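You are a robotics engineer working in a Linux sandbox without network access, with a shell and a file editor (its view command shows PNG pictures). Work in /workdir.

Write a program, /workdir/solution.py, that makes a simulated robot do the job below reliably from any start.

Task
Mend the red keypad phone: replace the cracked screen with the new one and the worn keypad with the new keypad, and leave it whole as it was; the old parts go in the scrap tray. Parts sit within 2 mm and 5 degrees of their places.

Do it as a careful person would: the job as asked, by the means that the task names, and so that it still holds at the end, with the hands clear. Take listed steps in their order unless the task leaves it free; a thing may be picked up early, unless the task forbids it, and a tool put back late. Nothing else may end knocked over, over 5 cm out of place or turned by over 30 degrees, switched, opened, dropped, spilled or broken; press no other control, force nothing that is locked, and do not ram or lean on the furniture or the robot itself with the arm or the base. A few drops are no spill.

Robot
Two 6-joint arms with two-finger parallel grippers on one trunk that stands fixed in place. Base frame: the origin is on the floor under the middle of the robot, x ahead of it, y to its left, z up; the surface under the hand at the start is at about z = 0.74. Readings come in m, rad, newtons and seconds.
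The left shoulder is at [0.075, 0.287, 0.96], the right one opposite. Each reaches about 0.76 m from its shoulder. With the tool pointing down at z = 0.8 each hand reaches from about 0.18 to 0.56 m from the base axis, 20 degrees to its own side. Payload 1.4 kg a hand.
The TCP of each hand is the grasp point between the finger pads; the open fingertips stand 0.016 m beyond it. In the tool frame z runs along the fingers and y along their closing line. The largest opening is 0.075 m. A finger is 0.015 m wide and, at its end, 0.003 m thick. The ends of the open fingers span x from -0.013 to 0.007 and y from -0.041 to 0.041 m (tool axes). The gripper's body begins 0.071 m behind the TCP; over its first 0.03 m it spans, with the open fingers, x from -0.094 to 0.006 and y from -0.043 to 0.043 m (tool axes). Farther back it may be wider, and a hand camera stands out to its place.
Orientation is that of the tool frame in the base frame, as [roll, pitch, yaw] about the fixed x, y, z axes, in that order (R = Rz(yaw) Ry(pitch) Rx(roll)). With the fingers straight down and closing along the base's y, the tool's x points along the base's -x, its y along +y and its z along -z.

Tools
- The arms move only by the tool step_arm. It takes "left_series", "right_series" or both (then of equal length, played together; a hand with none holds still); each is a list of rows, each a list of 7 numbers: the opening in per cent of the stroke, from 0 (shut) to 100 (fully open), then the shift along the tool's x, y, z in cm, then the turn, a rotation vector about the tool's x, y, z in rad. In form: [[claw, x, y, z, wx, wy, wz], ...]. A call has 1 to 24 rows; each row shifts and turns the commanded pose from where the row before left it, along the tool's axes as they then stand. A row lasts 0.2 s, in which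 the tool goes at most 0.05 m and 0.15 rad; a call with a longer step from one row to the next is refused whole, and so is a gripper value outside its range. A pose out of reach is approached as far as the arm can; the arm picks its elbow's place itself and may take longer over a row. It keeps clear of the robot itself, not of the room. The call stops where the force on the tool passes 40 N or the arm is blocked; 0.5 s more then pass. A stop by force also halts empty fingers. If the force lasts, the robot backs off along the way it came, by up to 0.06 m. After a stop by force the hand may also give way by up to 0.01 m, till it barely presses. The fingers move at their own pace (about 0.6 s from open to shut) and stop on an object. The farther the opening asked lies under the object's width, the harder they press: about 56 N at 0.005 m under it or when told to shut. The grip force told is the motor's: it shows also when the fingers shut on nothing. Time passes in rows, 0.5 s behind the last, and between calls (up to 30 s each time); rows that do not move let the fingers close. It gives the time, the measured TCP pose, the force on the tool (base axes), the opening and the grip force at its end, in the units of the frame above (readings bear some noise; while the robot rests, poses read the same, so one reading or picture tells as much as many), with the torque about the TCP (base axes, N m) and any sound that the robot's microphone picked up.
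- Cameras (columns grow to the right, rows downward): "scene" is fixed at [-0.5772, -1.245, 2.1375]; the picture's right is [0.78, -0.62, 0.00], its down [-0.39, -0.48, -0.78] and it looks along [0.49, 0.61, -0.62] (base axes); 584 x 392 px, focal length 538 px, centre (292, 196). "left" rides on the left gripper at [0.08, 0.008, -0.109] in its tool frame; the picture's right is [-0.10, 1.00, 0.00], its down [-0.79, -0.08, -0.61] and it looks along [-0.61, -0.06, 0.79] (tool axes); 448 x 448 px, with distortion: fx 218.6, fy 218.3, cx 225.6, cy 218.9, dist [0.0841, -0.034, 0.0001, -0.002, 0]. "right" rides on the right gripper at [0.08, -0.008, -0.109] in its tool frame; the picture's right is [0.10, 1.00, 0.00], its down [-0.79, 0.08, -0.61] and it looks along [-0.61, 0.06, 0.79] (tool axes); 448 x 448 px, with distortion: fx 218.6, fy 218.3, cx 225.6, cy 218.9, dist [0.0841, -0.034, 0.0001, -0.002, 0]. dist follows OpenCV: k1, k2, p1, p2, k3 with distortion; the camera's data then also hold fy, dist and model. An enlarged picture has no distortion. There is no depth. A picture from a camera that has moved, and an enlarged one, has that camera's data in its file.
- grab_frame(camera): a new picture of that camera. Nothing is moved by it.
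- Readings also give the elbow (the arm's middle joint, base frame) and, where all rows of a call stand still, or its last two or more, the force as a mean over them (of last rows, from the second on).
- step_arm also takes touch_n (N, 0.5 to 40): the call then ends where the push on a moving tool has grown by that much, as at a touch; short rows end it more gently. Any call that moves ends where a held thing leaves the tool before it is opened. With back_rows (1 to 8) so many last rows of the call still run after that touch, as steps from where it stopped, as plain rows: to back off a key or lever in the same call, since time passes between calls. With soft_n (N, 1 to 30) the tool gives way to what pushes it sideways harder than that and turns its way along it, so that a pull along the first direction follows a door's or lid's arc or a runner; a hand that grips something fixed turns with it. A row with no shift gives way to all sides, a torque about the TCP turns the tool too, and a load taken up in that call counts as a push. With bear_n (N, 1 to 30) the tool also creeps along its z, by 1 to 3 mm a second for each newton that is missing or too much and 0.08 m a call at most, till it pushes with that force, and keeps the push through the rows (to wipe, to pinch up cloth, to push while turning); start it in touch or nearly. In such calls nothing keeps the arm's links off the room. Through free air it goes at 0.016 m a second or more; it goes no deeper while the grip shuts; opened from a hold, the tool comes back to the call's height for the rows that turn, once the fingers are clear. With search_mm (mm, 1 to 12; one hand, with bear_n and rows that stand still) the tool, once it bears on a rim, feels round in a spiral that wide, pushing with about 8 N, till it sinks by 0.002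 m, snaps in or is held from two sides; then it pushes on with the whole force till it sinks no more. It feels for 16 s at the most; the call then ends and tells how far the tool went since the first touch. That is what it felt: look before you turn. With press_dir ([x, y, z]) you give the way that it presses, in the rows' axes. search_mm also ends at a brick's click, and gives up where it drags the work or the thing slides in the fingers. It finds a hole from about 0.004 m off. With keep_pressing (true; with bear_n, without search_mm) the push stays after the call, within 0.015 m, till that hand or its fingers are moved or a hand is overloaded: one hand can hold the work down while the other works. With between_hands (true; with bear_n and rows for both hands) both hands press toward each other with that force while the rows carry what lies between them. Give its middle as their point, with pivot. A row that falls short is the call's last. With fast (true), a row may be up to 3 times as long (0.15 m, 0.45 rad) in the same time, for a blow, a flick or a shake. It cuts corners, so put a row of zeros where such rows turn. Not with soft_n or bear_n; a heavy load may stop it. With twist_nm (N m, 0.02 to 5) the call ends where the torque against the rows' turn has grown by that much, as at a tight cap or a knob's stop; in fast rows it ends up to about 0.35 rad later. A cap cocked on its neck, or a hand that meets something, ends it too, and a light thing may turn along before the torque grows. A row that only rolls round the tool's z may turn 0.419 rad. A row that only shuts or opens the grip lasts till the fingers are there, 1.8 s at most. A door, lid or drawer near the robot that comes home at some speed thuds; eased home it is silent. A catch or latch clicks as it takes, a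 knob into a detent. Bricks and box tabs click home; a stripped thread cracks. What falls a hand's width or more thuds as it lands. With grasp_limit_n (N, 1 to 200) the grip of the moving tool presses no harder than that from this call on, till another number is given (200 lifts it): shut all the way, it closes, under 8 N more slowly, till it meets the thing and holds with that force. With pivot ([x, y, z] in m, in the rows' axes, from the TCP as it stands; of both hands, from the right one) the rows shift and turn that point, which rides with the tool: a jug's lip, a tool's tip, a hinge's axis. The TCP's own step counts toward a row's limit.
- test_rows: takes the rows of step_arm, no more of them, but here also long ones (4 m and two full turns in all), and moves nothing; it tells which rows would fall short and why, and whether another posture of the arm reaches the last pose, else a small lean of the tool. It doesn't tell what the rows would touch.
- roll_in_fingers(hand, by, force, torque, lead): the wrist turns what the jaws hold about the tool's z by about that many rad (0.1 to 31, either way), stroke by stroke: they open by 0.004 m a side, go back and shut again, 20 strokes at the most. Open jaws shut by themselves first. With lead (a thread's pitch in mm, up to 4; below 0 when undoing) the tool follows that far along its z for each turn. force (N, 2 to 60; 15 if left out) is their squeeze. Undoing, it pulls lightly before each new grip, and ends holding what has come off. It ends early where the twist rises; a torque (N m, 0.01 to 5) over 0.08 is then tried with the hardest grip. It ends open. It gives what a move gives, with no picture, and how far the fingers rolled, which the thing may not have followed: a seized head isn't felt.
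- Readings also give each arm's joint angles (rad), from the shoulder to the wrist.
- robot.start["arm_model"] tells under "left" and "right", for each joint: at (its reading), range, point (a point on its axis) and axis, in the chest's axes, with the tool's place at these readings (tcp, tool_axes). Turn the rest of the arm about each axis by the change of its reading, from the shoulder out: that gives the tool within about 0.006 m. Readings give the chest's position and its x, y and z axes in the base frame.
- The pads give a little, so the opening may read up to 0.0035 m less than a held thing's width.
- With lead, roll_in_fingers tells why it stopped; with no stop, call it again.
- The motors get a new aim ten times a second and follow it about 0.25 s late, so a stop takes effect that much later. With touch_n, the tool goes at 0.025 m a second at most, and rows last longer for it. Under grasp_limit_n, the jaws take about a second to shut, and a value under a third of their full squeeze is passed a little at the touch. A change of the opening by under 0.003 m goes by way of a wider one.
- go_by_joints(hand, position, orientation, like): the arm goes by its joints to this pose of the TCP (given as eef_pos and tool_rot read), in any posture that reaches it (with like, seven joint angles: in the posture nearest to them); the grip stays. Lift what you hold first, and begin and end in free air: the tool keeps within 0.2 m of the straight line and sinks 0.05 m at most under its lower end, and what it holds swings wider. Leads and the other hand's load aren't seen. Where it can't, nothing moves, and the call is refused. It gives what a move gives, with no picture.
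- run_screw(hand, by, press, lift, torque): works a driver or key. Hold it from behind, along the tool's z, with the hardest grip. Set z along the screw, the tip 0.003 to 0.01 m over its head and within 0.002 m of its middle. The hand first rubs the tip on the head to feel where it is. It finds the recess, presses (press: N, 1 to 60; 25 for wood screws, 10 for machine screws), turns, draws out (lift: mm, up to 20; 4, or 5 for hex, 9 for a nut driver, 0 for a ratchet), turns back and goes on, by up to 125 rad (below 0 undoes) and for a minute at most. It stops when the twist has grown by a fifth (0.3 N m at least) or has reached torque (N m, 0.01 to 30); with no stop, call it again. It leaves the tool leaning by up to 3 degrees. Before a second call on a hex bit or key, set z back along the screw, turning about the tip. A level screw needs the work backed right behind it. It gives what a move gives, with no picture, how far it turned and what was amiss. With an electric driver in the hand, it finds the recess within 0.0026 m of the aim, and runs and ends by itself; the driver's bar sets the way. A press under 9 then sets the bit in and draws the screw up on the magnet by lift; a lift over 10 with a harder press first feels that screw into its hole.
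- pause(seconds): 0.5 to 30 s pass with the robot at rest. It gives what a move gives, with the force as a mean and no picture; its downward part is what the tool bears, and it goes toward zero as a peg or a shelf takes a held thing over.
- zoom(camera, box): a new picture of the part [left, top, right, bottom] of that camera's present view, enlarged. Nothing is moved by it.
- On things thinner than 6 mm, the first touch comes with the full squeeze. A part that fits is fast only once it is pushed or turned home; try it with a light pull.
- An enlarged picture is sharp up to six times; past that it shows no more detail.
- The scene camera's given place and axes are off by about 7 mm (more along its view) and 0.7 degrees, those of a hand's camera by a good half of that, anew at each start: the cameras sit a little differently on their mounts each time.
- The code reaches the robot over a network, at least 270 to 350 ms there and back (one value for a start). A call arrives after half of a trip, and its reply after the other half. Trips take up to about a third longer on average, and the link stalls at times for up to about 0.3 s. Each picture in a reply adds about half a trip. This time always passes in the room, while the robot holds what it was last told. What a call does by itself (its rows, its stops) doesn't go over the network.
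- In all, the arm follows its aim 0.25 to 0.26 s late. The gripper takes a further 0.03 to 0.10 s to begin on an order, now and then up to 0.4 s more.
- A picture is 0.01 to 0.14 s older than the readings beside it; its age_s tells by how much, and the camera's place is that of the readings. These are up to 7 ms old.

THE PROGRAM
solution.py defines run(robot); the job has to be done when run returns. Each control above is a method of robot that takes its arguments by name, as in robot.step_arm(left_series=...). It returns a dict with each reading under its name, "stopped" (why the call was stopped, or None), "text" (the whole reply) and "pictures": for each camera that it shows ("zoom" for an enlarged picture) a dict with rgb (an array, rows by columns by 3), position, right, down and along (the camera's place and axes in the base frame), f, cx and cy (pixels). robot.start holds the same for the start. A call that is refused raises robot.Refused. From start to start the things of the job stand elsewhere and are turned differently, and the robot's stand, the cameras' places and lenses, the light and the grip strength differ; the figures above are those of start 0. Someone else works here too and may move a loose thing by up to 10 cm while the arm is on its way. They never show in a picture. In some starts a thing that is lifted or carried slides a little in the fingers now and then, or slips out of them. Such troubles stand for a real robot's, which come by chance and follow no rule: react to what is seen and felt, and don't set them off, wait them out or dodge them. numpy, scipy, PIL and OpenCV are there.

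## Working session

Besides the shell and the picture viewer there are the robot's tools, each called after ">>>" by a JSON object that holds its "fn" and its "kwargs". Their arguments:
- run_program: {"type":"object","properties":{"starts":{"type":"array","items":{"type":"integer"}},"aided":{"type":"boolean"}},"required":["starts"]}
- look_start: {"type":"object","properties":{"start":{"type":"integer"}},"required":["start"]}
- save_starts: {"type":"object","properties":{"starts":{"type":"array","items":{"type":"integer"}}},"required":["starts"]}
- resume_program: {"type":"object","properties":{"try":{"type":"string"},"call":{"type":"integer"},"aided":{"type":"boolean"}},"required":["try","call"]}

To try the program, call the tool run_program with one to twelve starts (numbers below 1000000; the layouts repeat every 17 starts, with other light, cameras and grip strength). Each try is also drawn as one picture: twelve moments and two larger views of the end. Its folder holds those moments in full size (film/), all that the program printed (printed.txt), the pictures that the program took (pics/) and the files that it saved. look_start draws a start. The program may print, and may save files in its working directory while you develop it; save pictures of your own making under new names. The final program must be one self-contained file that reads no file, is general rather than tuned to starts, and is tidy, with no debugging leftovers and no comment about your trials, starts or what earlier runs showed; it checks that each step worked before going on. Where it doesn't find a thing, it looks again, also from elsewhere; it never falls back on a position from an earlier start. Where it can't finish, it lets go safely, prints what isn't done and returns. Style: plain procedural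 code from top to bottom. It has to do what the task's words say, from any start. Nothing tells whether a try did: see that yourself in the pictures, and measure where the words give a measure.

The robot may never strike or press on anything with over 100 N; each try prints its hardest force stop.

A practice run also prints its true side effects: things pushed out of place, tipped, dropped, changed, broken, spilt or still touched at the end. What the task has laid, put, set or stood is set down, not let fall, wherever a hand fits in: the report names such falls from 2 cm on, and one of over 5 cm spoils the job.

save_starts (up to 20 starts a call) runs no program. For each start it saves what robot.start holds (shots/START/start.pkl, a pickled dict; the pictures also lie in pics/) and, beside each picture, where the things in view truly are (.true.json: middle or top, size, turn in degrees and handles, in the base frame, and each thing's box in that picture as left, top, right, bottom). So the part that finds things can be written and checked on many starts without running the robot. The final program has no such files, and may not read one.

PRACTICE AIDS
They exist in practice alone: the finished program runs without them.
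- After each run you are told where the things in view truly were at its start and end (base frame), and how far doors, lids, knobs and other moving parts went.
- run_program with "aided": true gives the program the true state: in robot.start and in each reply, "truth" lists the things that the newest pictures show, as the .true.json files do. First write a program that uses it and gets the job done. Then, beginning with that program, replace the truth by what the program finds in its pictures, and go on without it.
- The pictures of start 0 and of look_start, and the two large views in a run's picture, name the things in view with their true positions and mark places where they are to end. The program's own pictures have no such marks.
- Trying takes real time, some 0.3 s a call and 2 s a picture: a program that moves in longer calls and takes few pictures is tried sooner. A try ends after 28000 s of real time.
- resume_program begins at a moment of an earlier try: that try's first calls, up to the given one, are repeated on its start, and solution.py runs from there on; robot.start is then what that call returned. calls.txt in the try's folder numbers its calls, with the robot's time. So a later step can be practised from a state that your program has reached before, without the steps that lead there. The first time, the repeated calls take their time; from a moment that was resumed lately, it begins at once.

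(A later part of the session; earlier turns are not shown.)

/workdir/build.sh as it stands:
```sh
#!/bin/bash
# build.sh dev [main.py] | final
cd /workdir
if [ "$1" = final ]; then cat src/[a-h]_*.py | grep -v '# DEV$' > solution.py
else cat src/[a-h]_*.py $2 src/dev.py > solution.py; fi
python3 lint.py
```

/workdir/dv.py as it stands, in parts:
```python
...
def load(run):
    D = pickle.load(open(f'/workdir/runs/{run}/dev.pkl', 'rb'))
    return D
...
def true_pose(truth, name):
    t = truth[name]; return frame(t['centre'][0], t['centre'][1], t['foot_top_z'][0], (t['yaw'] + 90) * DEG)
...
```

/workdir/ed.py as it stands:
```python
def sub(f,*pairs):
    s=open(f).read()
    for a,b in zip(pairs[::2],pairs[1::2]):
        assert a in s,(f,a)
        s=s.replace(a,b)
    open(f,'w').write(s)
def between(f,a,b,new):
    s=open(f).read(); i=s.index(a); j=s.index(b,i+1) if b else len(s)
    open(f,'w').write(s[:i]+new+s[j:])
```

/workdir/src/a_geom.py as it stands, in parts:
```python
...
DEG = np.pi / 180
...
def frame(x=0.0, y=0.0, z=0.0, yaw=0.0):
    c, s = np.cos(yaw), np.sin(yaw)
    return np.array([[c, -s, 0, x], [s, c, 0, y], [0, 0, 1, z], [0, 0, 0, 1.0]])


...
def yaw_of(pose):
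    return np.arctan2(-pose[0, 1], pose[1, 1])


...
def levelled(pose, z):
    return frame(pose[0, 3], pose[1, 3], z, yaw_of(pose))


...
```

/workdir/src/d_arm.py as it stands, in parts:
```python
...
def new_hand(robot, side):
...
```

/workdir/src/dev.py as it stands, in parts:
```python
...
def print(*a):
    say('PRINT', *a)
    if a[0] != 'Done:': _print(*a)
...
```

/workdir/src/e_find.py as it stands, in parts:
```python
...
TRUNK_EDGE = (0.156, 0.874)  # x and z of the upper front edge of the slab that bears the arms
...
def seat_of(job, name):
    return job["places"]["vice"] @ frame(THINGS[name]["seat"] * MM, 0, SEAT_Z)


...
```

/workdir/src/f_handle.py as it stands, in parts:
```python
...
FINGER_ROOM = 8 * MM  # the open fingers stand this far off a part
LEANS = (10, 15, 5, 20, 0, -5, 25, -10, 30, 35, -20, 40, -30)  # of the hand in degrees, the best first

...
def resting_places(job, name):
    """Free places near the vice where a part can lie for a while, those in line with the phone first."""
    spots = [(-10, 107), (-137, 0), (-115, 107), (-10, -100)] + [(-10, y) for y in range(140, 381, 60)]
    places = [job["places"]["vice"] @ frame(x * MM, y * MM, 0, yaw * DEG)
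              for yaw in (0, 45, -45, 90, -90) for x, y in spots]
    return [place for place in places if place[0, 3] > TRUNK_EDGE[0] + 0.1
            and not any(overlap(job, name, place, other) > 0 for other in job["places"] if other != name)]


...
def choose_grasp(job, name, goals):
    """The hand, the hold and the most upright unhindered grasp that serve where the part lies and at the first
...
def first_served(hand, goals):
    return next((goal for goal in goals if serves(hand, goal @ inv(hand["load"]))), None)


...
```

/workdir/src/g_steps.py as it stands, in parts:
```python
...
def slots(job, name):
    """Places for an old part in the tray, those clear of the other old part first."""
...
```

```bash
cd /workdir && cat > e1.py <<'E'
from ed import *
sub('src/f_handle.py','''    return [place for place in places if place[0, 3] > TRUNK_EDGE[0] + 0.1
''','''    return [place for place in places if place[0, 3] > TRUNK_EDGE[0] + LEANING_ROOM
''')
sub('src/f_handle.py','''LEANS = (''','''LEANING_ROOM = 0.16  # a hand that leans forward needs this much room behind its fingertips
LEANS = (''')
E
python3 e1.py; cat > t63.py <<'E'
import dv,sys
from dv import *
import json,glob,time
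class R: pass
OUT=[]
dv.say=lambda *a: OUT.append(f"{a[2][0]}{'X' if a[3] else ''}{a[4]}/{a[5]}") if a[0]=='choose' else None
for n in map(int,sys.argv[1:]):
    rng=np.random.default_rng(n)
    r=R(); r.start=pickle.load(open(f'shots/{n}/start.pkl','rb'))
    T={}
    for f in glob.glob(f'shots/{n}/pics/*.true.json'):
        j=json.load(open(f)); j=j if isinstance(j,list) else j.get('things',j)
        for t in j: T[t['name']]=t
    hands=[new_hand(r,'left'),new_hand(r,'right')]
    def P(nm): return true_pose(T,nm)
    vice=levelled(P('phone vice'),.74); tray=levelled(P('scrap tray'),.74); park=vice@frame(-.01,.107)
    res=[];t=time.time()
    for name in ['new screen','new keypad','cracked screen','new screen','cover']:
        job={'hands':hands,'places':{'vice':vice,'tray':tray,'cover':park,'worn keypad':tray},'lost':set(),'failed grasps':[]}
        seat=seat_of(job,name)
        goals=slots(job,name) if name=='cracked screen' else [seat]
        a=tray if name=='cracked screen' else park if name=='cover' else P(name)
        s=rng.uniform(0,1); xy=a[:2,3]*s+seat[:2,3]*(1-s)+rng.normal(0,.02,2)
        loc=xy-vice[:2,3]
        if abs(loc[1])<.046 or len(res)==3: xy[1]=vice[1,3]+np.sign(loc[1])*.046
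        job['places'][name]=frame(*xy,.75 if abs(xy[1]-vice[1,3])<.06 else .74,rng.normal(0,.5) if len(res)!=3 else 0)
        del OUT[:]; ok=False
        try:
            for k in range(6):
                h,hold,g=choose_grasp(job,name,goals); h['load']=inv(g)
                if first_served(h,goals) is not None and not hold['crosswise']: ok=True; break
                p=first_served(h,resting_places(job,name)); job['places'][name]=p
                OUT[-1]+='(%d,%d,%d)'%(*((p[:2,3]-vice[:2,3])*1e3).round(),yaw_of(p)/DEG)
        except RuntimeError as e: OUT.append('none')
        res.append(('' if ok else 'FAIL ')+'>'.join(OUT))
    print(n,vice[:2,3].round(2),' | '.join(res),round(time.time()-t),flush=True)
E
export OMP_NUM_THREADS=1 OPENBLAS_NUM_THREADS=1; (python3 t63.py 0 1 2 3 4 5 6 7 8 > o1.txt 2>&1 &) ; timeout 560 python3 t63.py 9 10 11 12 13 14 15 16 > o2.txt 2>&1; sleep 10; cat o1.txt o2.txt
```

```text
0 [0.4  0.01] r10/0 | r10/0 | lX15/18(-10,-100,0)>l15/0 | rX10/1(-10,-100,0)>r10/0 | lX10/1(-10,107,0)>l10/0 3
1 [ 0.46 -0.04] r10/0 | rX10/1(-137,0,0)>r10/0 | lX10/18(-137,0,0)>l10/0 | rX10/1(-137,0,0)>r10/0 | rX10/1(-10,107,0)>l15/0 4
2 [0.46 0.01] r10/1(-137,0,0)>l15/0 | r10/0 | l10/0 | rX10/1(-137,0,0)>l15/0 | lX10/1(-10,107,0)>l10/0 4
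3 [0.36 0.06] rX10/1(-10,-100,0)>l10/0 | l0/0 | lX5/20(-10,-100,-45)>l10/0 | rX10/1(-10,-100,0)>l10/0 | l10/0 3
4 [0.36 0.01] r10/0 | r10/0 | l10/0 | rX10/1(-10,-100,0)>r10/0 | l10/0 3
5 [ 0.36 -0.04] r10/0 | rX10/1(-10,-100,0)>r10/0 | lX15/18(-10,-100,0)>l15/0 | rX10/1(-10,-100,0)>r10/0 | rX10/1(-10,107,0)>l10/0 5
6 [0.36 0.01] r10/0 | r10/0 | l0/0 | rX10/1(-10,-100,0)>r10/0 | rX10/1(-10,107,0)>l10/0 3
7 [ 0.46 -0.04] r10/0 | r10/0 | l10/0 | rX10/1(-137,0,0)>r10/0 | rX10/1(-10,107,0)>l15/0 3
8 [0.5  0.06] rX20/1(-137,0,0)>l20/0 | r25/0 | lX35/18(-137,0,0)>l10/0 | l30/0 | lX10/1(-10,107,0)>l15/0 6
9 [0.4  0.11] r25/0 | l10/0 | l0/0 | l5/0 | l10/0 4
10 [ 0.36 -0.09] r10/0 | r10/0 | l10/0 | rX10/1(-10,-100,0)>r10/0 | rX10/1(-10,107,0)>r10/0 5
11 [0.46 0.11] rX30/1(-137,0,0)>l10/0 | rX15/1(-137,0,0)>l10/0 | l10/0 | rX30/1(-137,0,0)>l10/0 | lX10/1(-10,107,0)>l10/0 5
12 [0.46 0.11] lX10/1(-137,0,0)>l10/0 | l0/0 | l10/0 | lX0/1(-137,0,0)>l10/0 | lX10/1(-10,107,0)>l10/0 4
13 [ 0.36 -0.04] r10/0 | lX15/1(-10,-100,0)>r10/0 | l10/0 | rX10/1(-10,-100,0)>r10/0 | r10/0 4
14 [ 0.36 -0.04] r10/0 | r10/0 | l0/0 | rX10/1(-10,-100,0)>r10/0 | rX10/1(-10,107,0)>l10/0 4
15 [ 0.36 -0.04] r10/0 | r5/0 | l10/0 | rX10/1(-10,-100,0)>r10/0 | l10/0 3
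16 [0.46 0.01] r15/0 | r10/0 | l10/0 | rX35/1(-137,0,0)>l15/0 | rX20/1(-10,107,0)>l10/0 4
```

```bash
cd /workdir && export OMP_NUM_THREADS=1 OPENBLAS_NUM_THREADS=1; python3 t61.py; ./build.sh dev; ./pr 027_start66 | grep -v -e miss -e phone -e 'held ' | sed -n 1,200p | cut -c1-150 | awk 'NR>30' | head -120
```

```text
0 l10/0 l10/0 l10/0 r10/0 r10/0 l10/0 lX15/1(0.15) rX10/1(-0.14) none rX10/1(-0.18) lX10/0(0.18) 6
1 l15/0 l10/0 l20/0 r10/0 r10/0 l15/0 lX15/1(0.15) rX10/1(-0.14) lX0/1(0.18) rX10/1(-0.18) lX10/0(0.18) 6
2 l10/0 l10/0 l15/0 r15/0 r10/0 l10/0 lX10/1(0.14) rX10/1(-0.14) lX0/1(0.18) rX5/1(-0.18) lX10/0(0.18) 5
3 l10/0 l10/0 l10/0 r10/0 r10/0 l10/0 lX10/1(0.14) rX10/1(-0.14) lX0/1(0.18) rX5/1(-0.18) lX10/0(0.18) 5
4 l10/0 l10/0 l10/0 r10/0 r10/0 l10/0 lX10/1(0.14) rX10/1(-0.14) rX40/1(-0.03) rX5/1(-0.18) lX10/0(0.18) 5
5 l10/0 l10/0 l10/0 r10/0 r0/0 l10/0 lX15/1(0.15) rX10/1(-0.14) rX30/1(-0.00) rX5/1(-0.18) lX10/0(0.18) 4
6 l10/0 l10/0 l10/0 r10/0 r10/0 l10/0 lX10/1(0.14) rX10/1(-0.14) rX40/1(-0.03) rX5/1(-0.18) lX10/0(0.18) 5
7 l15/0 l10/0 l25/0 r10/0 r10/0 l15/0 lX15/1(0.15) rX10/1(-0.14) lX0/1(0.18) rX5/1(-0.18) lX10/0(0.18) 6
8 l15/0 l10/0 l20/0 r35/0 r25/0 l15/0 lX15/1(0.15) rX35/1(-0.18) lX0/1(0.18) rX5/1(-0.18) lX10/0(0.02) 6
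9 l10/0 l10/0 l10/0 r25/0 l15/0 l10/0 lX10/1(0.14) rX15/1(-0.15) lX0/1(0.18) lX15/1(-0.02) lX10/0(0.02) 5
10 r10/0 l10/0 l10/0 r10/0 r10/0 r10/0 rX0/1(-0.04) rX10/1(-0.14) rX20/1(0.02) rX10/1(-0.03) rX10/0(0.02) 4
11 l10/0 l10/0 l10/0 r35/0 r25/0 l10/0 lX10/1(0.14) lX0/1(0.04) lX0/1(0.18) rX5/1(-0.18) lX10/0(0.02) 6
12 l10/0 l10/0 l10/0 l20/0 l10/0 l10/0 lX10/1(0.14) lX0/1(0.04) lX0/1(0.18) rX10/1(-0.18) lX10/0(0.02) 5
13 l10/0 l10/0 l10/0 r10/0 r10/0 l10/0 lX15/1(0.15) rX10/1(-0.14) rX30/1(-0.00) rX5/1(-0.18) lX10/0(0.18) 4
14 l10/0 l10/0 l10/0 r10/0 r0/0 l10/0 lX15/1(0.15) rX10/1(-0.14) rX30/1(-0.00) rX5/1(-0.18) lX10/0(0.18) 4
15 l10/0 l10/0 l10/0 r10/0 r5/0 l10/0 lX15/1(0.15) rX10/1(-0.14) rX30/1(-0.00) rX5/1(-0.18) lX10/0(0.18) 4
16 l10/0 l10/0 l15/0 r15/0 r10/0 l10/0 lX10/1(0.14) rX10/1(-0.14) lX0/1(0.18) rX5/1(-0.18) lX10/0(0.18) 5
[69 153s] sight worn keypad 0.81 [ 0.9 0.5 -0.1 2.1 -5.4 1.9]
[72 158s] picked worn keypad 0.0438
[75 169s] set down worn keypad [-0.8 0.2 3.9 3.2 3.7 -0.3]
[78 173s] sight worn keypad 0.84 [ -1.6 -0.2 -1.1 -40.7 70.5 5.3]
[78 173s] choose worn keypad left False 20 0 -4.5 -5.1
[81 182s] sight worn keypad 0.99 [ 6.7 4.7 -1.2 52.4 -82.7 24. ]
[83 186s] sight worn keypad 0.99 [-3. -1.5 0.1 5.9 -0.8 -8.3]
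[85 188s] sight worn keypad 0.99 [ 0.4 0. -0.1 1.2 -2.8 -1.9]
[87 191s] sight worn keypad 0.98 [-0. -0.2 -0.1 -0.8 -0.7 -0.3]
[90 196s] picked worn keypad 0.0349
[93 206s] sight tray 1.0 [ -2.4 -1.3 0.7 -17.8 -2.2 -4.1]
[96 214s] set down worn keypad [-0.4 0.6 -2.5 0.3 -3.4 -1.2]
[99 219s] sight worn keypad 0.98 [ 0.3 -1.5 0.5 11.3 0. 1.5]
[99 219s] PRINT Done: scrap the worn keypad
[99 219s] choose cracked screen left False 10 0 -2.9 -3.3
[102 225s] sight cracked screen 1.0 [-0. 0. 0.2 0.9 2.4 -0.1]
[104 228s] sight cracked screen 1.0 [ 0.6 0.6 -0.2 -3.6 3.4 4.3]
[106 231s] sight cracked screen 1.0 [ 0.2 -0.2 0.1 0.2 -0.4 0.1]
[108 234s] sight cracked screen 1.0 [ 0.3 0.5 -0. 3. -2.7 0.2]
[110 236s] sight cracked screen 1.0 [-0.2 0.1 0.1 0.4 0.5 -0.3]
[112 239s] sight cracked screen 1.0 [ 0.1 0.2 -0.1 -0.2 0.7 -0. ]
[115 244s] picked cracked screen 0.0349
[118 251s] PRINT INJECT scrap cracked screen [27.0, 1.0, 48.0]
[118 251s] PRINT Trying again: the cracked screen is not in the fingers
[126 265s] fallen? cracked screen 1.0 [-10.9 -1. 14.5 -18.4 52.7 -80.5]
[126 265s] look_around cracked screen right [379.2 -34. 752. ] 0.151 [ -2.5 -3.8 14.5 -18.4 52.7 -80.5] 1.0
[126 265s] choose cracked screen left False 10 0 0.2 0.0
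[129 290s] sight cracked screen 1.0 [-4. 2.3 4.1 12.8 4.9 -2.4]
[131 293s] sight cracked screen 1.0 [ 0.6 0.1 0.5 0.8 -3.8 -0. ]
[133 296s] sight cracked screen 1.0 [ 0.2 -0.2 -0.2 0.5 -1.7 -1.6]
[136 301s] picked cracked screen 0.0349
[139 308s] sight tray 1.0 [-0.9 -2.6 1.2 -2.9 6.7 5.9]
[142 316s] set down cracked screen [-1.1 0.1 -1.2 0.9 4.8 -0.1]
[145 320s] sight cracked screen 1.0 [ 0.2 -1.3 0.4 2.7 -4.8 1. ]
[145 320s] PRINT Done: scrap the cracked screen
[148 327s] look_around new screen right [ 352.1 -253. 740. ] 0.151 [ 8.5 -37.7 13.7 -27.4 -28.8 -199.9] 0.92
[148 327s] choose new screen right False 10 0 -5.5 -5.5
[150 337s] sight new screen 1.0 [ 3.3 2.2 -5.5 -14.5 28. -5.6]
[152 340s] sight new screen 1.0 [ 0.1 2.5 -0.1 -2.1 -0.5 4.9]
[154 344s] sight new screen 1.0 [-0.5 1.3 -0.1 1.2 0.1 1.6]
[157 349s] picked new screen 0.0349
[160 359s] PRINT INJECT fit_in new screen [26.0, -17.0, 45.0]
[160 359s] PRINT Trying again: the new screen is not in the fingers
[167 368s] fallen? new screen 0.46 [ -10. 0.9 11.8 226. -473.6 -51. ]
[168 368s] fallen? new screen 0.24 [ -8.5 -1.8 0.7 -79.4 317.9 -414.8]
[169 368s] fallen? new screen 0.28 [ -4.3 3.1 -3.2 -128.6 -68.4 408.8]
[170 368s] fallen? new screen 0.27 [ 20.1 -20.2 26.6 -788. -725.8 -1454.8]
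[171 368s] fallen? new screen 0.37 [ -6.2 0.5 11. -118.9 549.6 2927.6]
[172 368s] fallen? new screen 0.43 [ -6.7 -4.1 -1.7 241. 392.8 61.7]
[172 368s] look_around new screen right [376.4 -51.7 752. ] 0.151 None 0.46
[175 431s] fallen? new screen 0.5 [ 1.4 -1.5 -1.2 -6.3 34.5 39.2]
[176 431s] fallen? new screen 0.28 [ 13.8 -7.5 13.2 246.3 -785.3 -855.1]
[177 431s] fallen? new screen 0.25 [ -3.8 -1.3 9.3 209.6 -206.8 284.1]
[178 431s] fallen? new screen 0.3 [ -5.1 -24.5 8.6 -260.1 728.2 -619.2]
[179 431s] fallen? new screen 0.45 [ 12.4 -3.7 3. -609.4 274.4 -2925.1]
[180 431s] fallen? new screen 0.43 [ -3. 4.8 5.6 -714.5 341.8 1026.2]
[180 431s] look_around new screen right [296.4 -51.7 752. ] 0.151 None 0.5
[184 498s] fallen? new screen 0.43 [ -13.9 9.4 7.3 698.4 -261.6 3046.7]
[185 498s] fallen? new screen 0.43 [-13. 10. 7.6 167.1 453.4 -3.8]
[186 498s] fallen? new screen 0.33 [ -19.9 31.3 24.3 -140.6 725.1 89.4]
[187 498s] fallen? new screen 0.37 [ -14.8 10.5 4.5 -332.7 360. -767.3]
[188 498s] fallen? new screen 0.45 [ -1.5 9.4 10.7 -188.6 -245.3 -162.9]
[189 498s] fallen? new screen 0.34 [ 8.2 9.3 0.3 -393.4 138.7 438.9]
[189 498s] look_around new screen left [376.4 48.3 752. ] 0.151 None 0.43
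[193 564s] fallen? new screen 0.37 [ 14.1 -3.4 4. 175.9 605.9 276.1]
[194 564s] fallen? new screen 0.33 [ -5.6 -8.8 11.7 566.2 90.8 672.5]
[195 564s] fallen? new screen 0.39 [ -9.9 -0.2 17.6 -72.4 714.7 299.4]
[196 564s] fallen? new screen 0.22 [ -16.5 -14.5 12.9 -143.5 220.8 -513.4]
[197 564s] fallen? new screen 0.55 [ 14.9 -16. 26.7 708.5 -387.5 -2786.7]
[198 564s] fallen? new screen 0.21 [ 14.6 -25.1 30. -482.5 -429.8 1348.4]
[198 564s] look_around new screen right [ 376.4 -151.7 752. ] 0.151 None 0.55
[201 616s] fallen? new screen 0.42 [ -10.3 3.5 19.2 189.8 -426.4 -72.8]
[202 616s] fallen? new screen 0.48 [ 5.9 -6.6 7. 312. 810.4 171.7]
[203 616s] fallen? new screen 0.45 [ 10.2 -4.2 -0.2 -1156.4 441.7 -2710.3]
[204 616s] fallen? new screen 0.4 [ -20.4 -2.2 17.7 262.1 -365.4 -487.4]
[205 616s] fallen? new screen 0.44 [ -4.5 0.1 21.1 413.4 824.6 11.9]
[206 616s] fallen? new screen 0.36 [-11.6 -10.8 12.8 113. 302.2 316.1]
[206 616s] look_around new screen right [456.4 -51.7 752. ] 0.151 None 0.48
[210 674s] fallen? new screen 1.0 [ 5.8 7.5 -12.2 6.8 4.1 38.1]
[211 674s] fallen? new screen 1.0 [ 0.5 7. -12.7 10.4 -0.5 1505. ]
[212 674s] fallen? new screen 1.0 [ -0.2 11.8 -13. -12.3 12.5 -3102.1]
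[213 674s] fallen? new screen 1.0 [ 2. 12.4 -13.5 -0.4 13.3 -1636.1]
[214 674s] fallen? new screen 0.43 [ -27. 8. 10.9 644.7 257.9 2827.7]
[215 674s] fallen? new screen 0.44 [ 10.5 -1.1 4.9 754.8 231.3 2764.4]
[215 674s] look_around new screen left [326.4 168.3 752. ] 0.151 None 0.43
[219 734s] fallen? new screen 0.33 [ -0.5 2.6 12.9 -912.6 83.7 140.4]
[220 734s] fallen? new screen 0.31 [-10.7 8.5 21.5 705.5 -88.9 389. ]
[221 734s] fallen? new screen 0.34 [ 10.2 9.1 8.3 -849.5 365.8 731.2]
[222 734s] fallen? new screen 0.34 [ 19.9 9. 7.2 -779.2 552.5 1120.6]
[223 734s] fallen? new screen 0.46 [ -7.4 -4.6 23.2 176. -682.9 44. ]
[224 734s] fallen? new screen 0.35 [ -4.1 -22.4 -7.1 625.9 52.7 67.3]
[224 734s] look_around new screen right [ 326.4 -271.7 752. ] 0.151 None 0.46
[228 791s] fallen? new screen 1.0 [ 4.7 -1.7 -11.8 -17.1 3. 38. ]
[229 791s] fallen? new screen 1.0 [ -0.2 1.1 -12. -6.4 -27. -3103.4]
[230 791s] fallen? new screen 1.0 [ 2. 1. -12.2 -18.3 -11.5 -1637.6]
[231 791s] fallen? new screen 1.0 [ -1.9 -3.1 -11.7 -4.2 26. 1504. ]
[232 791s] fallen? new screen 1.0 [ 3.6 5.2 -12.6 -20.6 -1.9 -1009.2]
[233 791s] fallen? new screen 1.0 [ -6.6 -3.3 -12.7 -1.7 25.5 2132.3]
[233 791s] look_around new screen left [326.4 398.3 752. ] 0.151 None 0
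[236 846s] fallen? new screen 0.3 [ 1.2 0.4 3.2 54. -37.3 145.8]
[237 846s] fallen? new screen 0.27 [ -8.8 0.1 5.8 -45. -432.2 301.7]
[238 846s] fallen? new screen 0.23 [ 0.6 -1.1 10.6 -45.5 -261.7 -303.8]
[239 846s] fallen? new screen 0.0 [0. 0. 0. 0. 0. 0.]
[240 846s] fallen? new screen 0.0 [0. 0. 0. 0. 0. 0.]
[241 846s] fallen? new screen 0.0 [0. 0. 0. 0. 0. 0.]
[241 846s] look_around new screen right [ 326.4 -501.7 752. ] 0.151 None 0.3
[244 899s] fallen? new screen 0.52 [ -1.9 -0.9 0.2 100.3 -353.9 -94.6]
[245 899s] fallen? new screen 0.35 [ -4.9 -5. -0.3 351.3 -151.6 213.4]
[246 899s] fallen? new screen 0.47 [ 10.4 0.3 -2.1 439.8 667.2 303.6]
[247 899s] fallen? new screen 0.35 [-17. -3.8 5.7 33.4 100.8 714.4]
[248 899s] fallen? new screen 0.14 [ 5. -1.8 7.2 682.2 -169.6 808.8]
[249 899s] fallen? new screen 0.32 [ 6.2 -15.1 16.4 573.4 -673.6 -524.1]
[249 899s] look_around new screen right [376.4 -51.7 752. ] 0.151 None 0.52
[252 947s] fallen? new screen 0.25 [ -4.2 3.1 24.1 -9.8 -662.7 374.4]
[253 947s] fallen? new screen 0.34 [ -11.4 -13.8 18.2 -53.6 -847.8 88.9]
[254 947s] fallen? new screen 0.37 [ 10.3 -14. 18.5 427.2 -769.1 -862.9]
[255 947s] fallen? new screen 0.48 [ 17. -2.1 -5.7 135.2 441.7 334.2]
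[256 947s] fallen? new screen 0.35 [ 13.2 -12. 25.5 435.8 -718.6 -1321.6]
[257 947s] fallen? new screen 0.55 [ 11.3 -4.1 3.8 -549.6 308.8 -2873.9]
[257 947s] look_around new screen right [296.4 -51.7 752. ] 0.151 None 0.55
```

>>> {"fn": "run_program", "kwargs": {"starts": [204,205,206,207,209,211,212,213,214,215,216,220]}}

```text
start 204: the program ran to its end; ended at 358 s after 198 calls; force stops 0; side effects: none; picture: runs/028_start204/film.png
truly, at the start (base frame, m): new screen middle [0.494, -0.19, 0.755], turned -90.0 degrees; new keypad middle [0.406, -0.189, 0.757], turned -90.0 degrees; keypad phone body middle [0.405, 0.01, 0.766], turned -90.0 degrees; red front cover middle [0.405, 0.01, 0.773], turned -90.0 degrees; cracked screen middle [0.431, 0.01, 0.772], turned -90.0 degrees; worn keypad middle [0.38, 0.01, 0.773], turned -90.0 degrees; mend scrap top [0.393, 0.292, 0.744], turned -67.0 degrees; phone vice middle [0.405, 0.01, 0.753], turned -90.0 degrees; scrap tray middle [0.393, 0.292, 0.752], turned -67.0 degrees; spares board middle [0.446, -0.189, 0.746], turned -90.0 degrees
truly, at the end (base frame, m): new screen middle [0.43, 0.01, 0.772], turned -90.0 degrees; new keypad middle [0.379, 0.01, 0.773], turned -90.0 degrees; keypad phone body middle [0.405, 0.01, 0.766], turned -90.0 degrees; red front cover middle [0.405, 0.01, 0.773], turned -89.0 degrees; cracked screen middle [0.355, 0.278, 0.746], turned -67.0 degrees; worn keypad middle [0.408, 0.302, 0.748], turned -67.0 degrees; mend scrap top [0.393, 0.292, 0.744], turned -67.0 degrees; scrap tray middle [0.393, 0.292, 0.752], turned -67.0 degrees; spares board middle [0.446, -0.189, 0.746], turned -90.0 degrees; phone vice middle [0.405, 0.01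, 0.753], turned -90.0 degrees; green cloth middle [0.665, 0.338, 0.757], its own corners [[0.67, 0.446, 0.741], [0.706, 0.324, 0.748], [0.657, 0.285, 0.783], [0.586, 0.421, 0.741]], 35% lying open; orange cloth middle [0.669, -0.321, 0.757], its own corners [[0.651, -0.348, 0.741], [0.682, -0.411, 0.741], [0.689, -0.382, 0.767], [0.662, -0.335, 0.8]], 16% lying open
The phone is mended.

start 205: the program ran to its end; ended at 408 s after 219 calls; force stops 0; side effects: none; picture: runs/028_start205/film.png
truly, at the start (base frame, m): new screen middle [0.537, -0.276, 0.755], turned -102.0 degrees; new keypad middle [0.451, -0.258, 0.757], turned -102.0 degrees; keypad phone body middle [0.455, -0.04, 0.766], turned -90.0 degrees; red front cover middle [0.455, -0.04, 0.773], turned -90.0 degrees; cracked screen middle [0.48, -0.04, 0.772], turned -90.0 degrees; worn keypad middle [0.429, -0.04, 0.773], turned -90.0 degrees; mend scrap top [0.448, 0.254, 0.744], turned -81.0 degrees; spares board middle [0.49, -0.266, 0.746], turned -102.0 degrees; phone vice middle [0.455, -0.04, 0.753], turned -90.0 degrees; scrap tray middle [0.448, 0.254, 0.752], turned -81.0 degrees
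truly, at the end (base frame, m): new screen middle [0.48, -0.04, 0.772], turned -90.0 degrees; new keypad middle [0.429, -0.04, 0.773], turned -90.0 degrees; keypad phone body middle [0.455, -0.04, 0.766], turned -90.0 degrees; red front cover middle [0.455, -0.04, 0.773], turned -90.0 degrees; cracked screen middle [0.407, 0.248, 0.746], turned -81.0 degrees; worn keypad middle [0.467, 0.26, 0.748], turned -81.0 degrees; mend scrap top [0.448, 0.254, 0.744], turned -81.0 degrees; scrap tray middle [0.448, 0.254, 0.752], turned -81.0 degrees; spares board middle [0.49, -0.266, 0.746], turned -102.0 degrees; phone vice middle [0.455, -0.04, 0.753], turned -90.0 degrees
The phone is mended.

start 206: the program ran to its end; ended at 406 s after 228 calls; force stops 0; side effects: none; picture: runs/028_start206/film.png
truly, at the start (base frame, m): new screen middle [0.462, -0.196, 0.755], turned -59.0 degrees; new keypad middle [0.386, -0.242, 0.757], turned -59.0 degrees; keypad phone body middle [0.455, 0.01, 0.766], turned -90.0 degrees; red front cover middle [0.455, 0.01, 0.773], turned -90.0 degrees; cracked screen middle [0.481, 0.01, 0.772], turned -90.0 degrees; worn keypad middle [0.43, 0.01, 0.773], turned -90.0 degrees; mend scrap top [0.457, 0.285, 0.744], turned -81.0 degrees; spares board middle [0.421, -0.221, 0.746], turned -59.0 degrees; phone vice middle [0.455, 0.01, 0.753], turned -90.0 degrees; scrap tray middle [0.457, 0.285, 0.752], turned -81.0 degrees; leaflet middle [0.695, -0.007, 0.873], turned -88.0 degrees; orange cloth middle [0.719, -0.321, 0.757], its own corners [[0.701, -0.348, 0.741], [0.732, -0.411, 0.741], [0.739, -0.382, 0.767], [0.712, -0.335, 0.8]], 16% lying open
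truly, at the end (base frame, m): new screen middle [0.48, 0.01, 0.772], turned -90.0 degrees; new keypad middle [0.43, 0.01, 0.773], turned -90.0 degrees; keypad phone body middle [0.455, 0.01, 0.766], turned -90.0 degrees; red front cover middle [0.455, 0.01, 0.773], turned -90.0 degrees; cracked screen middle [0.416, 0.279, 0.746], turned -81.0 degrees; worn keypad middle [0.476, 0.288, 0.748], turned -81.0 degrees; mend scrap top [0.457, 0.285, 0.744], turned -81.0 degrees; spares board middle [0.421, -0.221, 0.746], turned -59.0 degrees; scrap tray middle [0.457, 0.285, 0.752], turned -81.0 degrees; phone vice middle [0.455, 0.01, 0.753], turned -90.0 degrees
Trying again: the new screen does not go into its seat
The phone is mended.

start 207: the program ran to its end; ended at 350 s after 186 calls; force stops 0; side effects: none; picture: runs/028_start207/film.png
truly, at the start (base frame, m): new screen middle [0.436, -0.145, 0.755], turned -77.0 degrees; new keypad middle [0.35, -0.165, 0.757], turned -77.0 degrees; keypad phone body middle [0.355, 0.06, 0.766], turned -90.0 degrees; red front cover middle [0.355, 0.06, 0.773], turned -90.0 degrees; cracked screen middle [0.381, 0.06, 0.772], turned -90.0 degrees; worn keypad middle [0.33, 0.06, 0.773], turned -90.0 degrees; mend scrap top [0.342, 0.339, 0.744], turned -72.0 degrees; spares board middle [0.389, -0.156, 0.746], turned -77.0 degrees; phone vice middle [0.355, 0.06, 0.753], turned -90.0 degrees; scrap tray middle [0.342, 0.339, 0.752], turned -72.0 degrees; leaflet middle [0.668, 0.022, 0.873], turned -93.0 degrees; orange cloth middle [0.619, -0.271, 0.757], its own corners [[0.602, -0.298, 0.741], [0.632, -0.361, 0.741], [0.639, -0.332, 0.767], [0.612, -0.285, 0.8]], 16% lying open
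truly, at the end (base frame, m): new screen middle [0.381, 0.06, 0.772], turned -90.0 degrees; new keypad middle [0.329, 0.06, 0.773], turned -90.0 degrees; keypad phone body middle [0.355, 0.06, 0.766], turned -90.0 degrees; red front cover middle [0.355, 0.06, 0.773], turned -89.0 degrees; cracked screen middle [0.303, 0.328, 0.746], turned -72.0 degrees; worn keypad middle [0.359, 0.342, 0.748], turned -72.0 degrees; mend scrap top [0.342, 0.339, 0.744], turned -72.0 degrees; scrap tray middle [0.342, 0.339, 0.752], turned -72.0 degrees; spares board middle [0.389, -0.156, 0.746], turned -77.0 degrees; phone vice middle [0.355, 0.06, 0.753], turned -90.0 degrees; green cloth middle [0.615, 0.388, 0.757], its own corners [[0.62, 0.496, 0.741], [0.656, 0.374, 0.748], [0.607, 0.335, 0.783], [0.536, 0.471, 0.741]], 35% lying open; orange cloth middle [0.619, -0.271, 0.757], its own corners [[0.602, -0.298, 0.741], [0.632, -0.361, 0.741], [0.639, -0.332, 0.767], [0.612, -0.285, 0.8]], 16% lying open
The phone is mended.

start 209: the program ran to its end; ended at 353 s after 201 calls; force stops 0; side effects: none; picture: runs/028_start209/film.png
truly, at the start (base frame, m): new screen middle [0.344, -0.306, 0.755], turned -124.0 degrees; new keypad middle [0.271, -0.257, 0.757], turned -124.0 degrees; keypad phone body middle [0.355, -0.04, 0.766], turned -90.0 degrees; red front cover middle [0.355, -0.04, 0.773], turned -90.0 degrees; cracked screen middle [0.38, -0.04, 0.772], turned -90.0 degrees; worn keypad middle [0.329, -0.04, 0.773], turned -90.0 degrees; mend scrap top [0.36, 0.25, 0.744], turned -110.0 degrees; spares board middle [0.304, -0.279, 0.746], turned -124.0 degrees; phone vice middle [0.355, -0.04, 0.753], turned -90.0 degrees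; scrap tray middle [0.36, 0.25, 0.752], turned -110.0 degrees; orange cloth middle [0.619, -0.371, 0.757], its own corners [[0.601, -0.398, 0.741], [0.632, -0.461, 0.741], [0.639, -0.432, 0.767], [0.612, -0.385, 0.8]], 16% lying open; leaflet middle [0.626, -0.052, 0.873], turned -100.0 degrees
truly, at the end (base frame, m): new screen middle [0.38, -0.04, 0.772], turned -90.0 degrees; new keypad middle [0.33, -0.04, 0.773], turned -89.0 degrees; keypad phone body middle [0.355, -0.04, 0.766], turned -90.0 degrees; red front cover middle [0.355, -0.04, 0.773], turned -89.0 degrees; cracked screen middle [0.317, 0.266, 0.746], turned -111.0 degrees; worn keypad middle [0.375, 0.248, 0.748], turned -110.0 degrees; mend scrap top [0.36, 0.25, 0.744], turned -110.0 degrees; spares board middle [0.304, -0.279, 0.746], turned -124.0 degrees; scrap tray middle [0.36, 0.25, 0.752], turned -110.0 degrees; phone vice middle [0.355, -0.04, 0.753], turned -90.0 degrees; green cloth middle [0.615, 0.288, 0.757], its own corners [[0.62, 0.396, 0.741], [0.656, 0.274, 0.748], [0.607, 0.235, 0.783], [0.536, 0.371, 0.741]], 35% lying open; orange cloth middle [0.619, -0.371, 0.757], its own corners [[0.601, -0.398, 0.741], [0.632, -0.461, 0.741], [0.639, -0.432, 0.767], [0.612, -0.385, 0.8]], 16% lying open
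The phone is mended.

start 211: the program ran to its end; ended at 367 s after 195 calls; force stops 0; side effects: none; picture: runs/028_start211/film.png
truly, at the start (base frame, m): new screen middle [0.443, -0.276, 0.755], turned -76.0 degrees; new keypad middle [0.358, -0.298, 0.757], turned -76.0 degrees; keypad phone body middle [0.455, -0.04, 0.766], turned -90.0 degrees; red front cover middle [0.455, -0.04, 0.773], turned -90.0 degrees; cracked screen middle [0.48, -0.04, 0.772], turned -90.0 degrees; worn keypad middle [0.429, -0.04, 0.773], turned -90.0 degrees; mend scrap top [0.454, 0.24, 0.744], turned -98.0 degrees; spares board middle [0.396, -0.288, 0.746], turned -76.0 degrees; phone vice middle [0.455, -0.04, 0.753], turned -90.0 degrees; scrap tray middle [0.454, 0.24, 0.752], turned -98.0 degrees
truly, at the end (base frame, m): new screen middle [0.48, -0.04, 0.772], turned -90.0 degrees; new keypad middle [0.429, -0.04, 0.773], turned -90.0 degrees; keypad phone body middle [0.455, -0.04, 0.766], turned -90.0 degrees; red front cover middle [0.455, -0.04, 0.773], turned -90.0 degrees; cracked screen middle [0.414, 0.245, 0.746], turned -98.0 degrees; worn keypad middle [0.472, 0.237, 0.748], turned -98.0 degrees; mend scrap top [0.454, 0.237, 0.744], turned -97.0 degrees; spares board middle [0.397, -0.288, 0.746], turned -76.0 degrees; scrap tray middle [0.454, 0.237, 0.752], turned -97.0 degrees; phone vice middle [0.455, -0.04, 0.753], turned -90.0 degrees
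The phone is mended.

start 212: the program ran to its end; ended at 329 s after 174 calls; force stops 0; side effects: none; picture: runs/028_start212/film.png
truly, at the start (base frame, m): new screen middle [0.563, -0.121, 0.755], turned -97.0 degrees; new keypad middle [0.476, -0.11, 0.757], turned -97.0 degrees; keypad phone body middle [0.505, 0.06, 0.766], turned -90.0 degrees; red front cover middle [0.505, 0.06, 0.773], turned -90.0 degrees; cracked screen middle [0.531, 0.06, 0.772], turned -90.0 degrees; worn keypad middle [0.48, 0.06, 0.773], turned -90.0 degrees; mend scrap top [0.498, 0.365, 0.744], turned -69.0 degrees; phone vice middle [0.505, 0.06, 0.753], turned -90.0 degrees; scrap tray middle [0.498, 0.365, 0.752], turned -69.0 degrees; spares board middle [0.515, -0.115, 0.746], turned -97.0 degrees
truly, at the end (base frame, m): new screen middle [0.53, 0.06, 0.772], turned -90.0 degrees; new keypad middle [0.479, 0.06, 0.773], turned -90.0 degrees; keypad phone body middle [0.505, 0.06, 0.766], turned -90.0 degrees; red front cover middle [0.505, 0.06, 0.773], turned -90.0 degrees; cracked screen middle [0.46, 0.35, 0.746], turned -69.0 degrees; worn keypad middle [0.512, 0.373, 0.748], turned -68.0 degrees; mend scrap top [0.498, 0.365, 0.744], turned -69.0 degrees; scrap tray middle [0.498, 0.365, 0.752], turned -69.0 degrees; spares board middle [0.515, -0.115, 0.746], turned -97.0 degrees; phone vice middle [0.505, 0.06, 0.753], turned -90.0 degrees
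The phone is mended.

start 213: the program ran to its end; ended at 352 s after 199 calls; force stops 0; side effects: none; picture: runs/028_start213/film.png
truly, at the start (base frame, m): new screen middle [0.491, -0.116, 0.755], turned -123.0 degrees; new keypad middle [0.417, -0.069, 0.757], turned -123.0 degrees; keypad phone body middle [0.405, 0.11, 0.766], turned -90.0 degrees; red front cover middle [0.405, 0.11, 0.773], turned -90.0 degrees; cracked screen middle [0.431, 0.11, 0.772], turned -90.0 degrees; worn keypad middle [0.38, 0.11, 0.773], turned -90.0 degrees; mend scrap top [0.398, 0.364, 0.744], turned -93.0 degrees; scrap tray middle [0.398, 0.364, 0.752], turned -93.0 degrees; phone vice middle [0.405, 0.11, 0.753], turned -90.0 degrees; green cloth middle [0.665, 0.438, 0.757], its own corners [[0.67, 0.546, 0.741], [0.706, 0.424, 0.748], [0.657, 0.385, 0.783], [0.586, 0.521, 0.741]], 35% lying open; leaflet middle [0.714, 0.091, 0.873], turned -98.0 degrees; spares board middle [0.45, -0.09, 0.746], turned -123.0 degrees
truly, at the end (base frame, m): new screen middle [0.431, 0.11, 0.772], turned -90.0 degrees; new keypad middle [0.379, 0.11, 0.773], turned -90.0 degrees; keypad phone body middle [0.405, 0.11, 0.766], turned -90.0 degrees; red front cover middle [0.405, 0.11, 0.773], turned -90.0 degrees; cracked screen middle [0.356, 0.367, 0.746], turned -93.0 degrees; worn keypad middle [0.419, 0.369, 0.748], turned -93.0 degrees; mend scrap top [0.398, 0.364, 0.744], turned -93.0 degrees; scrap tray middle [0.398, 0.364, 0.752], turned -93.0 degrees; phone vice middle [0.405, 0.11, 0.753], turned -90.0 degrees; spares board middle [0.45, -0.091, 0.746], turned -122.0 degrees; orange cloth middle [0.669, -0.221, 0.757], its own corners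 [[0.652, -0.248, 0.741], [0.682, -0.311, 0.741], [0.689, -0.282, 0.767], [0.662, -0.235, 0.8]], 16% lying open; green cloth middle [0.665, 0.438, 0.757], its own corners [[0.67, 0.546, 0.741], [0.706, 0.424, 0.748], [0.657, 0.385, 0.783], [0.586, 0.521, 0.741]], 35% lying open
Trying again: the cover has moved
The phone is mended.

start 214: the program ran to its end; ended at 974 s after 562 calls; force stops 0; side effects: none; picture: runs/028_start214/film.png
truly, at the start (base frame, m): new screen middle [0.422, -0.287, 0.755], turned -116.0 degrees; new keypad middle [0.343, -0.249, 0.757], turned -116.0 degrees; keypad phone body middle [0.355, -0.09, 0.766], turned -90.0 degrees; red front cover middle [0.355, -0.09, 0.773], turned -90.0 degrees; cracked screen middle [0.38, -0.09, 0.772], turned -90.0 degrees; worn keypad middle [0.329, -0.09, 0.773], turned -90.0 degrees; mend scrap top [0.355, 0.19, 0.744], turned -60.0 degrees; spares board middle [0.379, -0.267, 0.746], turned -116.0 degrees; phone vice middle [0.355, -0.09, 0.753], turned -90.0 degrees; scrap tray middle [0.355, 0.19, 0.752], turned -60.0 degrees; leaflet middle [0.626, -0.119, 0.873], turned -87.0 degrees; orange cloth middle [0.619, -0.421, 0.757], its own corners [[0.601, -0.448, 0.741], [0.632, -0.511, 0.741], [0.639, -0.482, 0.767], [0.612, -0.435, 0.8]], 16% lying open; green cloth middle [0.615, 0.238, 0.757], its own corners [[0.62, 0.346, 0.741], [0.656, 0.224, 0.748], [0.607, 0.185, 0.783], [0.536, 0.321, 0.741]], 35% lying open
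truly, at the end (base frame, m): new screen middle [0.38, -0.088, 0.771], turned -90.0 degrees; new keypad middle [0.33, -0.088, 0.773], turned -90.0 degrees; keypad phone body middle [0.355, -0.088, 0.765], turned -90.0 degrees; red front cover middle [0.355, -0.088, 0.773], turned -90.0 degrees; cracked screen middle [0.318, 0.171, 0.746], turned -60.0 degrees; worn keypad middle [0.37, 0.198, 0.748], turned -59.0 degrees; mend scrap top [0.355, 0.19, 0.744], turned -60.0 degrees; spares board middle [0.379, -0.267, 0.746], turned -116.0 degrees; scrap tray middle [0.355, 0.19, 0.752], turned -60.0 degrees; phone vice middle [0.355, -0.09, 0.753], turned -90.0 degrees; green cloth middle [0.615, 0.238, 0.757], its own corners [[0.62, 0.346, 0.741], [0.656, 0.224, 0.748], [0.607, 0.185, 0.783], [0.536, 0.321, 0.741]], 35% lying open; orange cloth middle [0.619, -0.421, 0.757], its own corners [[0.601, -0.448, 0.741], [0.632, -0.511, 0.741], [0.639, -0.482, 0.767], [0.612, -0.435, 0.8]], 16% lying open; leaflet middle [0.626, -0.119, 0.873], turned -87.0 degrees
Trying again: the cover does not click on
Trying again: the cover does not click on
Trying again: the cover does not click on
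Trying again: the cover does not click on
Trying again: the cover does not click on
Trying again: the cover does not click on
Trying again: the cover does not click on
Trying again: the cover does not click on
Not done: click the cover on

start 215: the program ran to its end; ended at 384 s after 206 calls; force stops 0; side effects: none; picture: runs/028_start215/film.png
truly, at the start (base frame, m): new screen middle [0.492, -0.089, 0.755], turned -59.0 degrees; new keypad middle [0.417, -0.133, 0.757], turned -59.0 degrees; keypad phone body middle [0.455, 0.11, 0.766], turned -90.0 degrees; red front cover middle [0.455, 0.11, 0.773], turned -90.0 degrees; cracked screen middle [0.481, 0.11, 0.772], turned -90.0 degrees; worn keypad middle [0.43, 0.11, 0.773], turned -90.0 degrees; mend scrap top [0.441, 0.424, 0.744], turned -90.0 degrees; phone vice middle [0.455, 0.11, 0.753], turned -90.0 degrees; spares board middle [0.451, -0.113, 0.746], turned -59.0 degrees; scrap tray middle [0.441, 0.424, 0.752], turned -90.0 degrees
truly, at the end (base frame, m): new screen middle [0.48, 0.11, 0.772], turned -90.0 degrees; new keypad middle [0.43, 0.11, 0.773], turned -90.0 degrees; keypad phone body middle [0.455, 0.11, 0.766], turned -90.0 degrees; red front cover middle [0.455, 0.11, 0.773], turned -90.0 degrees; cracked screen middle [0.399, 0.422, 0.746], turned -90.0 degrees; worn keypad middle [0.461, 0.423, 0.748], turned -89.0 degrees; mend scrap top [0.441, 0.424, 0.744], turned -90.0 degrees; scrap tray middle [0.441, 0.424, 0.752], turned -90.0 degrees; spares board middle [0.451, -0.113, 0.746], turned -59.0 degrees; phone vice middle [0.455, 0.11, 0.753], turned -90.0 degrees
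The phone is mended.

start 216: the program ran to its end; ended at 508 s after 312 calls; force stops 0; side effects: none; picture: runs/028_start216/film.png
truly, at the start (base frame, m): new screen middle [0.438, -0.082, 0.755], turned -106.0 degrees; new keypad middle [0.354, -0.058, 0.757], turned -106.0 degrees; keypad phone body middle [0.455, 0.11, 0.766], turned -90.0 degrees; red front cover middle [0.455, 0.11, 0.773], turned -90.0 degrees; cracked screen middle [0.481, 0.11, 0.772], turned -90.0 degrees; worn keypad middle [0.43, 0.11, 0.773], turned -90.0 degrees; mend scrap top [0.458, 0.386, 0.744], turned -91.0 degrees; spares board middle [0.392, -0.069, 0.746], turned -106.0 degrees; phone vice middle [0.455, 0.11, 0.753], turned -90.0 degrees; scrap tray middle [0.458, 0.386, 0.752], turned -91.0 degrees; leaflet middle [0.691, 0.101, 0.873], turned -85.0 degrees
truly, at the end (base frame, m): new screen middle [0.48, 0.11, 0.772], turned -90.0 degrees; new keypad middle [0.429, 0.11, 0.773], turned -90.0 degrees; keypad phone body middle [0.455, 0.11, 0.766], turned -90.0 degrees; red front cover middle [0.455, 0.11, 0.773], turned -91.0 degrees; cracked screen middle [0.416, 0.389, 0.746], turned -91.0 degrees; worn keypad middle [0.476, 0.388, 0.748], turned -91.0 degrees; mend scrap top [0.458, 0.386, 0.744], turned -91.0 degrees; scrap tray middle [0.458, 0.386, 0.752], turned -91.0 degrees; phone vice middle [0.455, 0.11, 0.753], turned -90.0 degrees; spares board middle [0.392, -0.069, 0.746], turned -106.0 degrees
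Trying again: the cover does not click on
The phone is mended.

start 220: the program ran to its end; ended at 379 s after 224 calls; force stops 0; side effects: none; picture: runs/028_start220/film.png
truly, at the start (base frame, m): new screen middle [0.521, -0.201, 0.755], turned -61.0 degrees; new keypad middle [0.445, -0.244, 0.757], turned -61.0 degrees; keypad phone body middle [0.455, 0.01, 0.766], turned -90.0 degrees; red front cover middle [0.455, 0.01, 0.773], turned -90.0 degrees; cracked screen middle [0.481, 0.01, 0.772], turned -90.0 degrees; worn keypad middle [0.43, 0.01, 0.773], turned -90.0 degrees; mend scrap top [0.45, 0.314, 0.744], turned -94.0 degrees; phone vice middle [0.455, 0.01, 0.753], turned -90.0 degrees; scrap tray middle [0.45, 0.314, 0.752], turned -94.0 degrees; spares board middle [0.48, -0.224, 0.746], turned -61.0 degrees
truly, at the end (base frame, m): new screen middle [0.481, 0.01, 0.772], turned -90.0 degrees; new keypad middle [0.429, 0.01, 0.773], turned -89.0 degrees; keypad phone body middle [0.455, 0.01, 0.766], turned -90.0 degrees; red front cover middle [0.455, 0.01, 0.773], turned -90.0 degrees; cracked screen middle [0.411, 0.319, 0.746], turned -94.0 degrees; worn keypad middle [0.468, 0.312, 0.748], turned -94.0 degrees; mend scrap top [0.45, 0.314, 0.744], turned -94.0 degrees; scrap tray middle [0.45, 0.314, 0.752], turned -94.0 degrees; spares board middle [0.48, -0.224, 0.746], turned -61.0 degrees; phone vice middle [0.455, 0.01, 0.753], turned -90.0 degrees
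The phone is mended.
```

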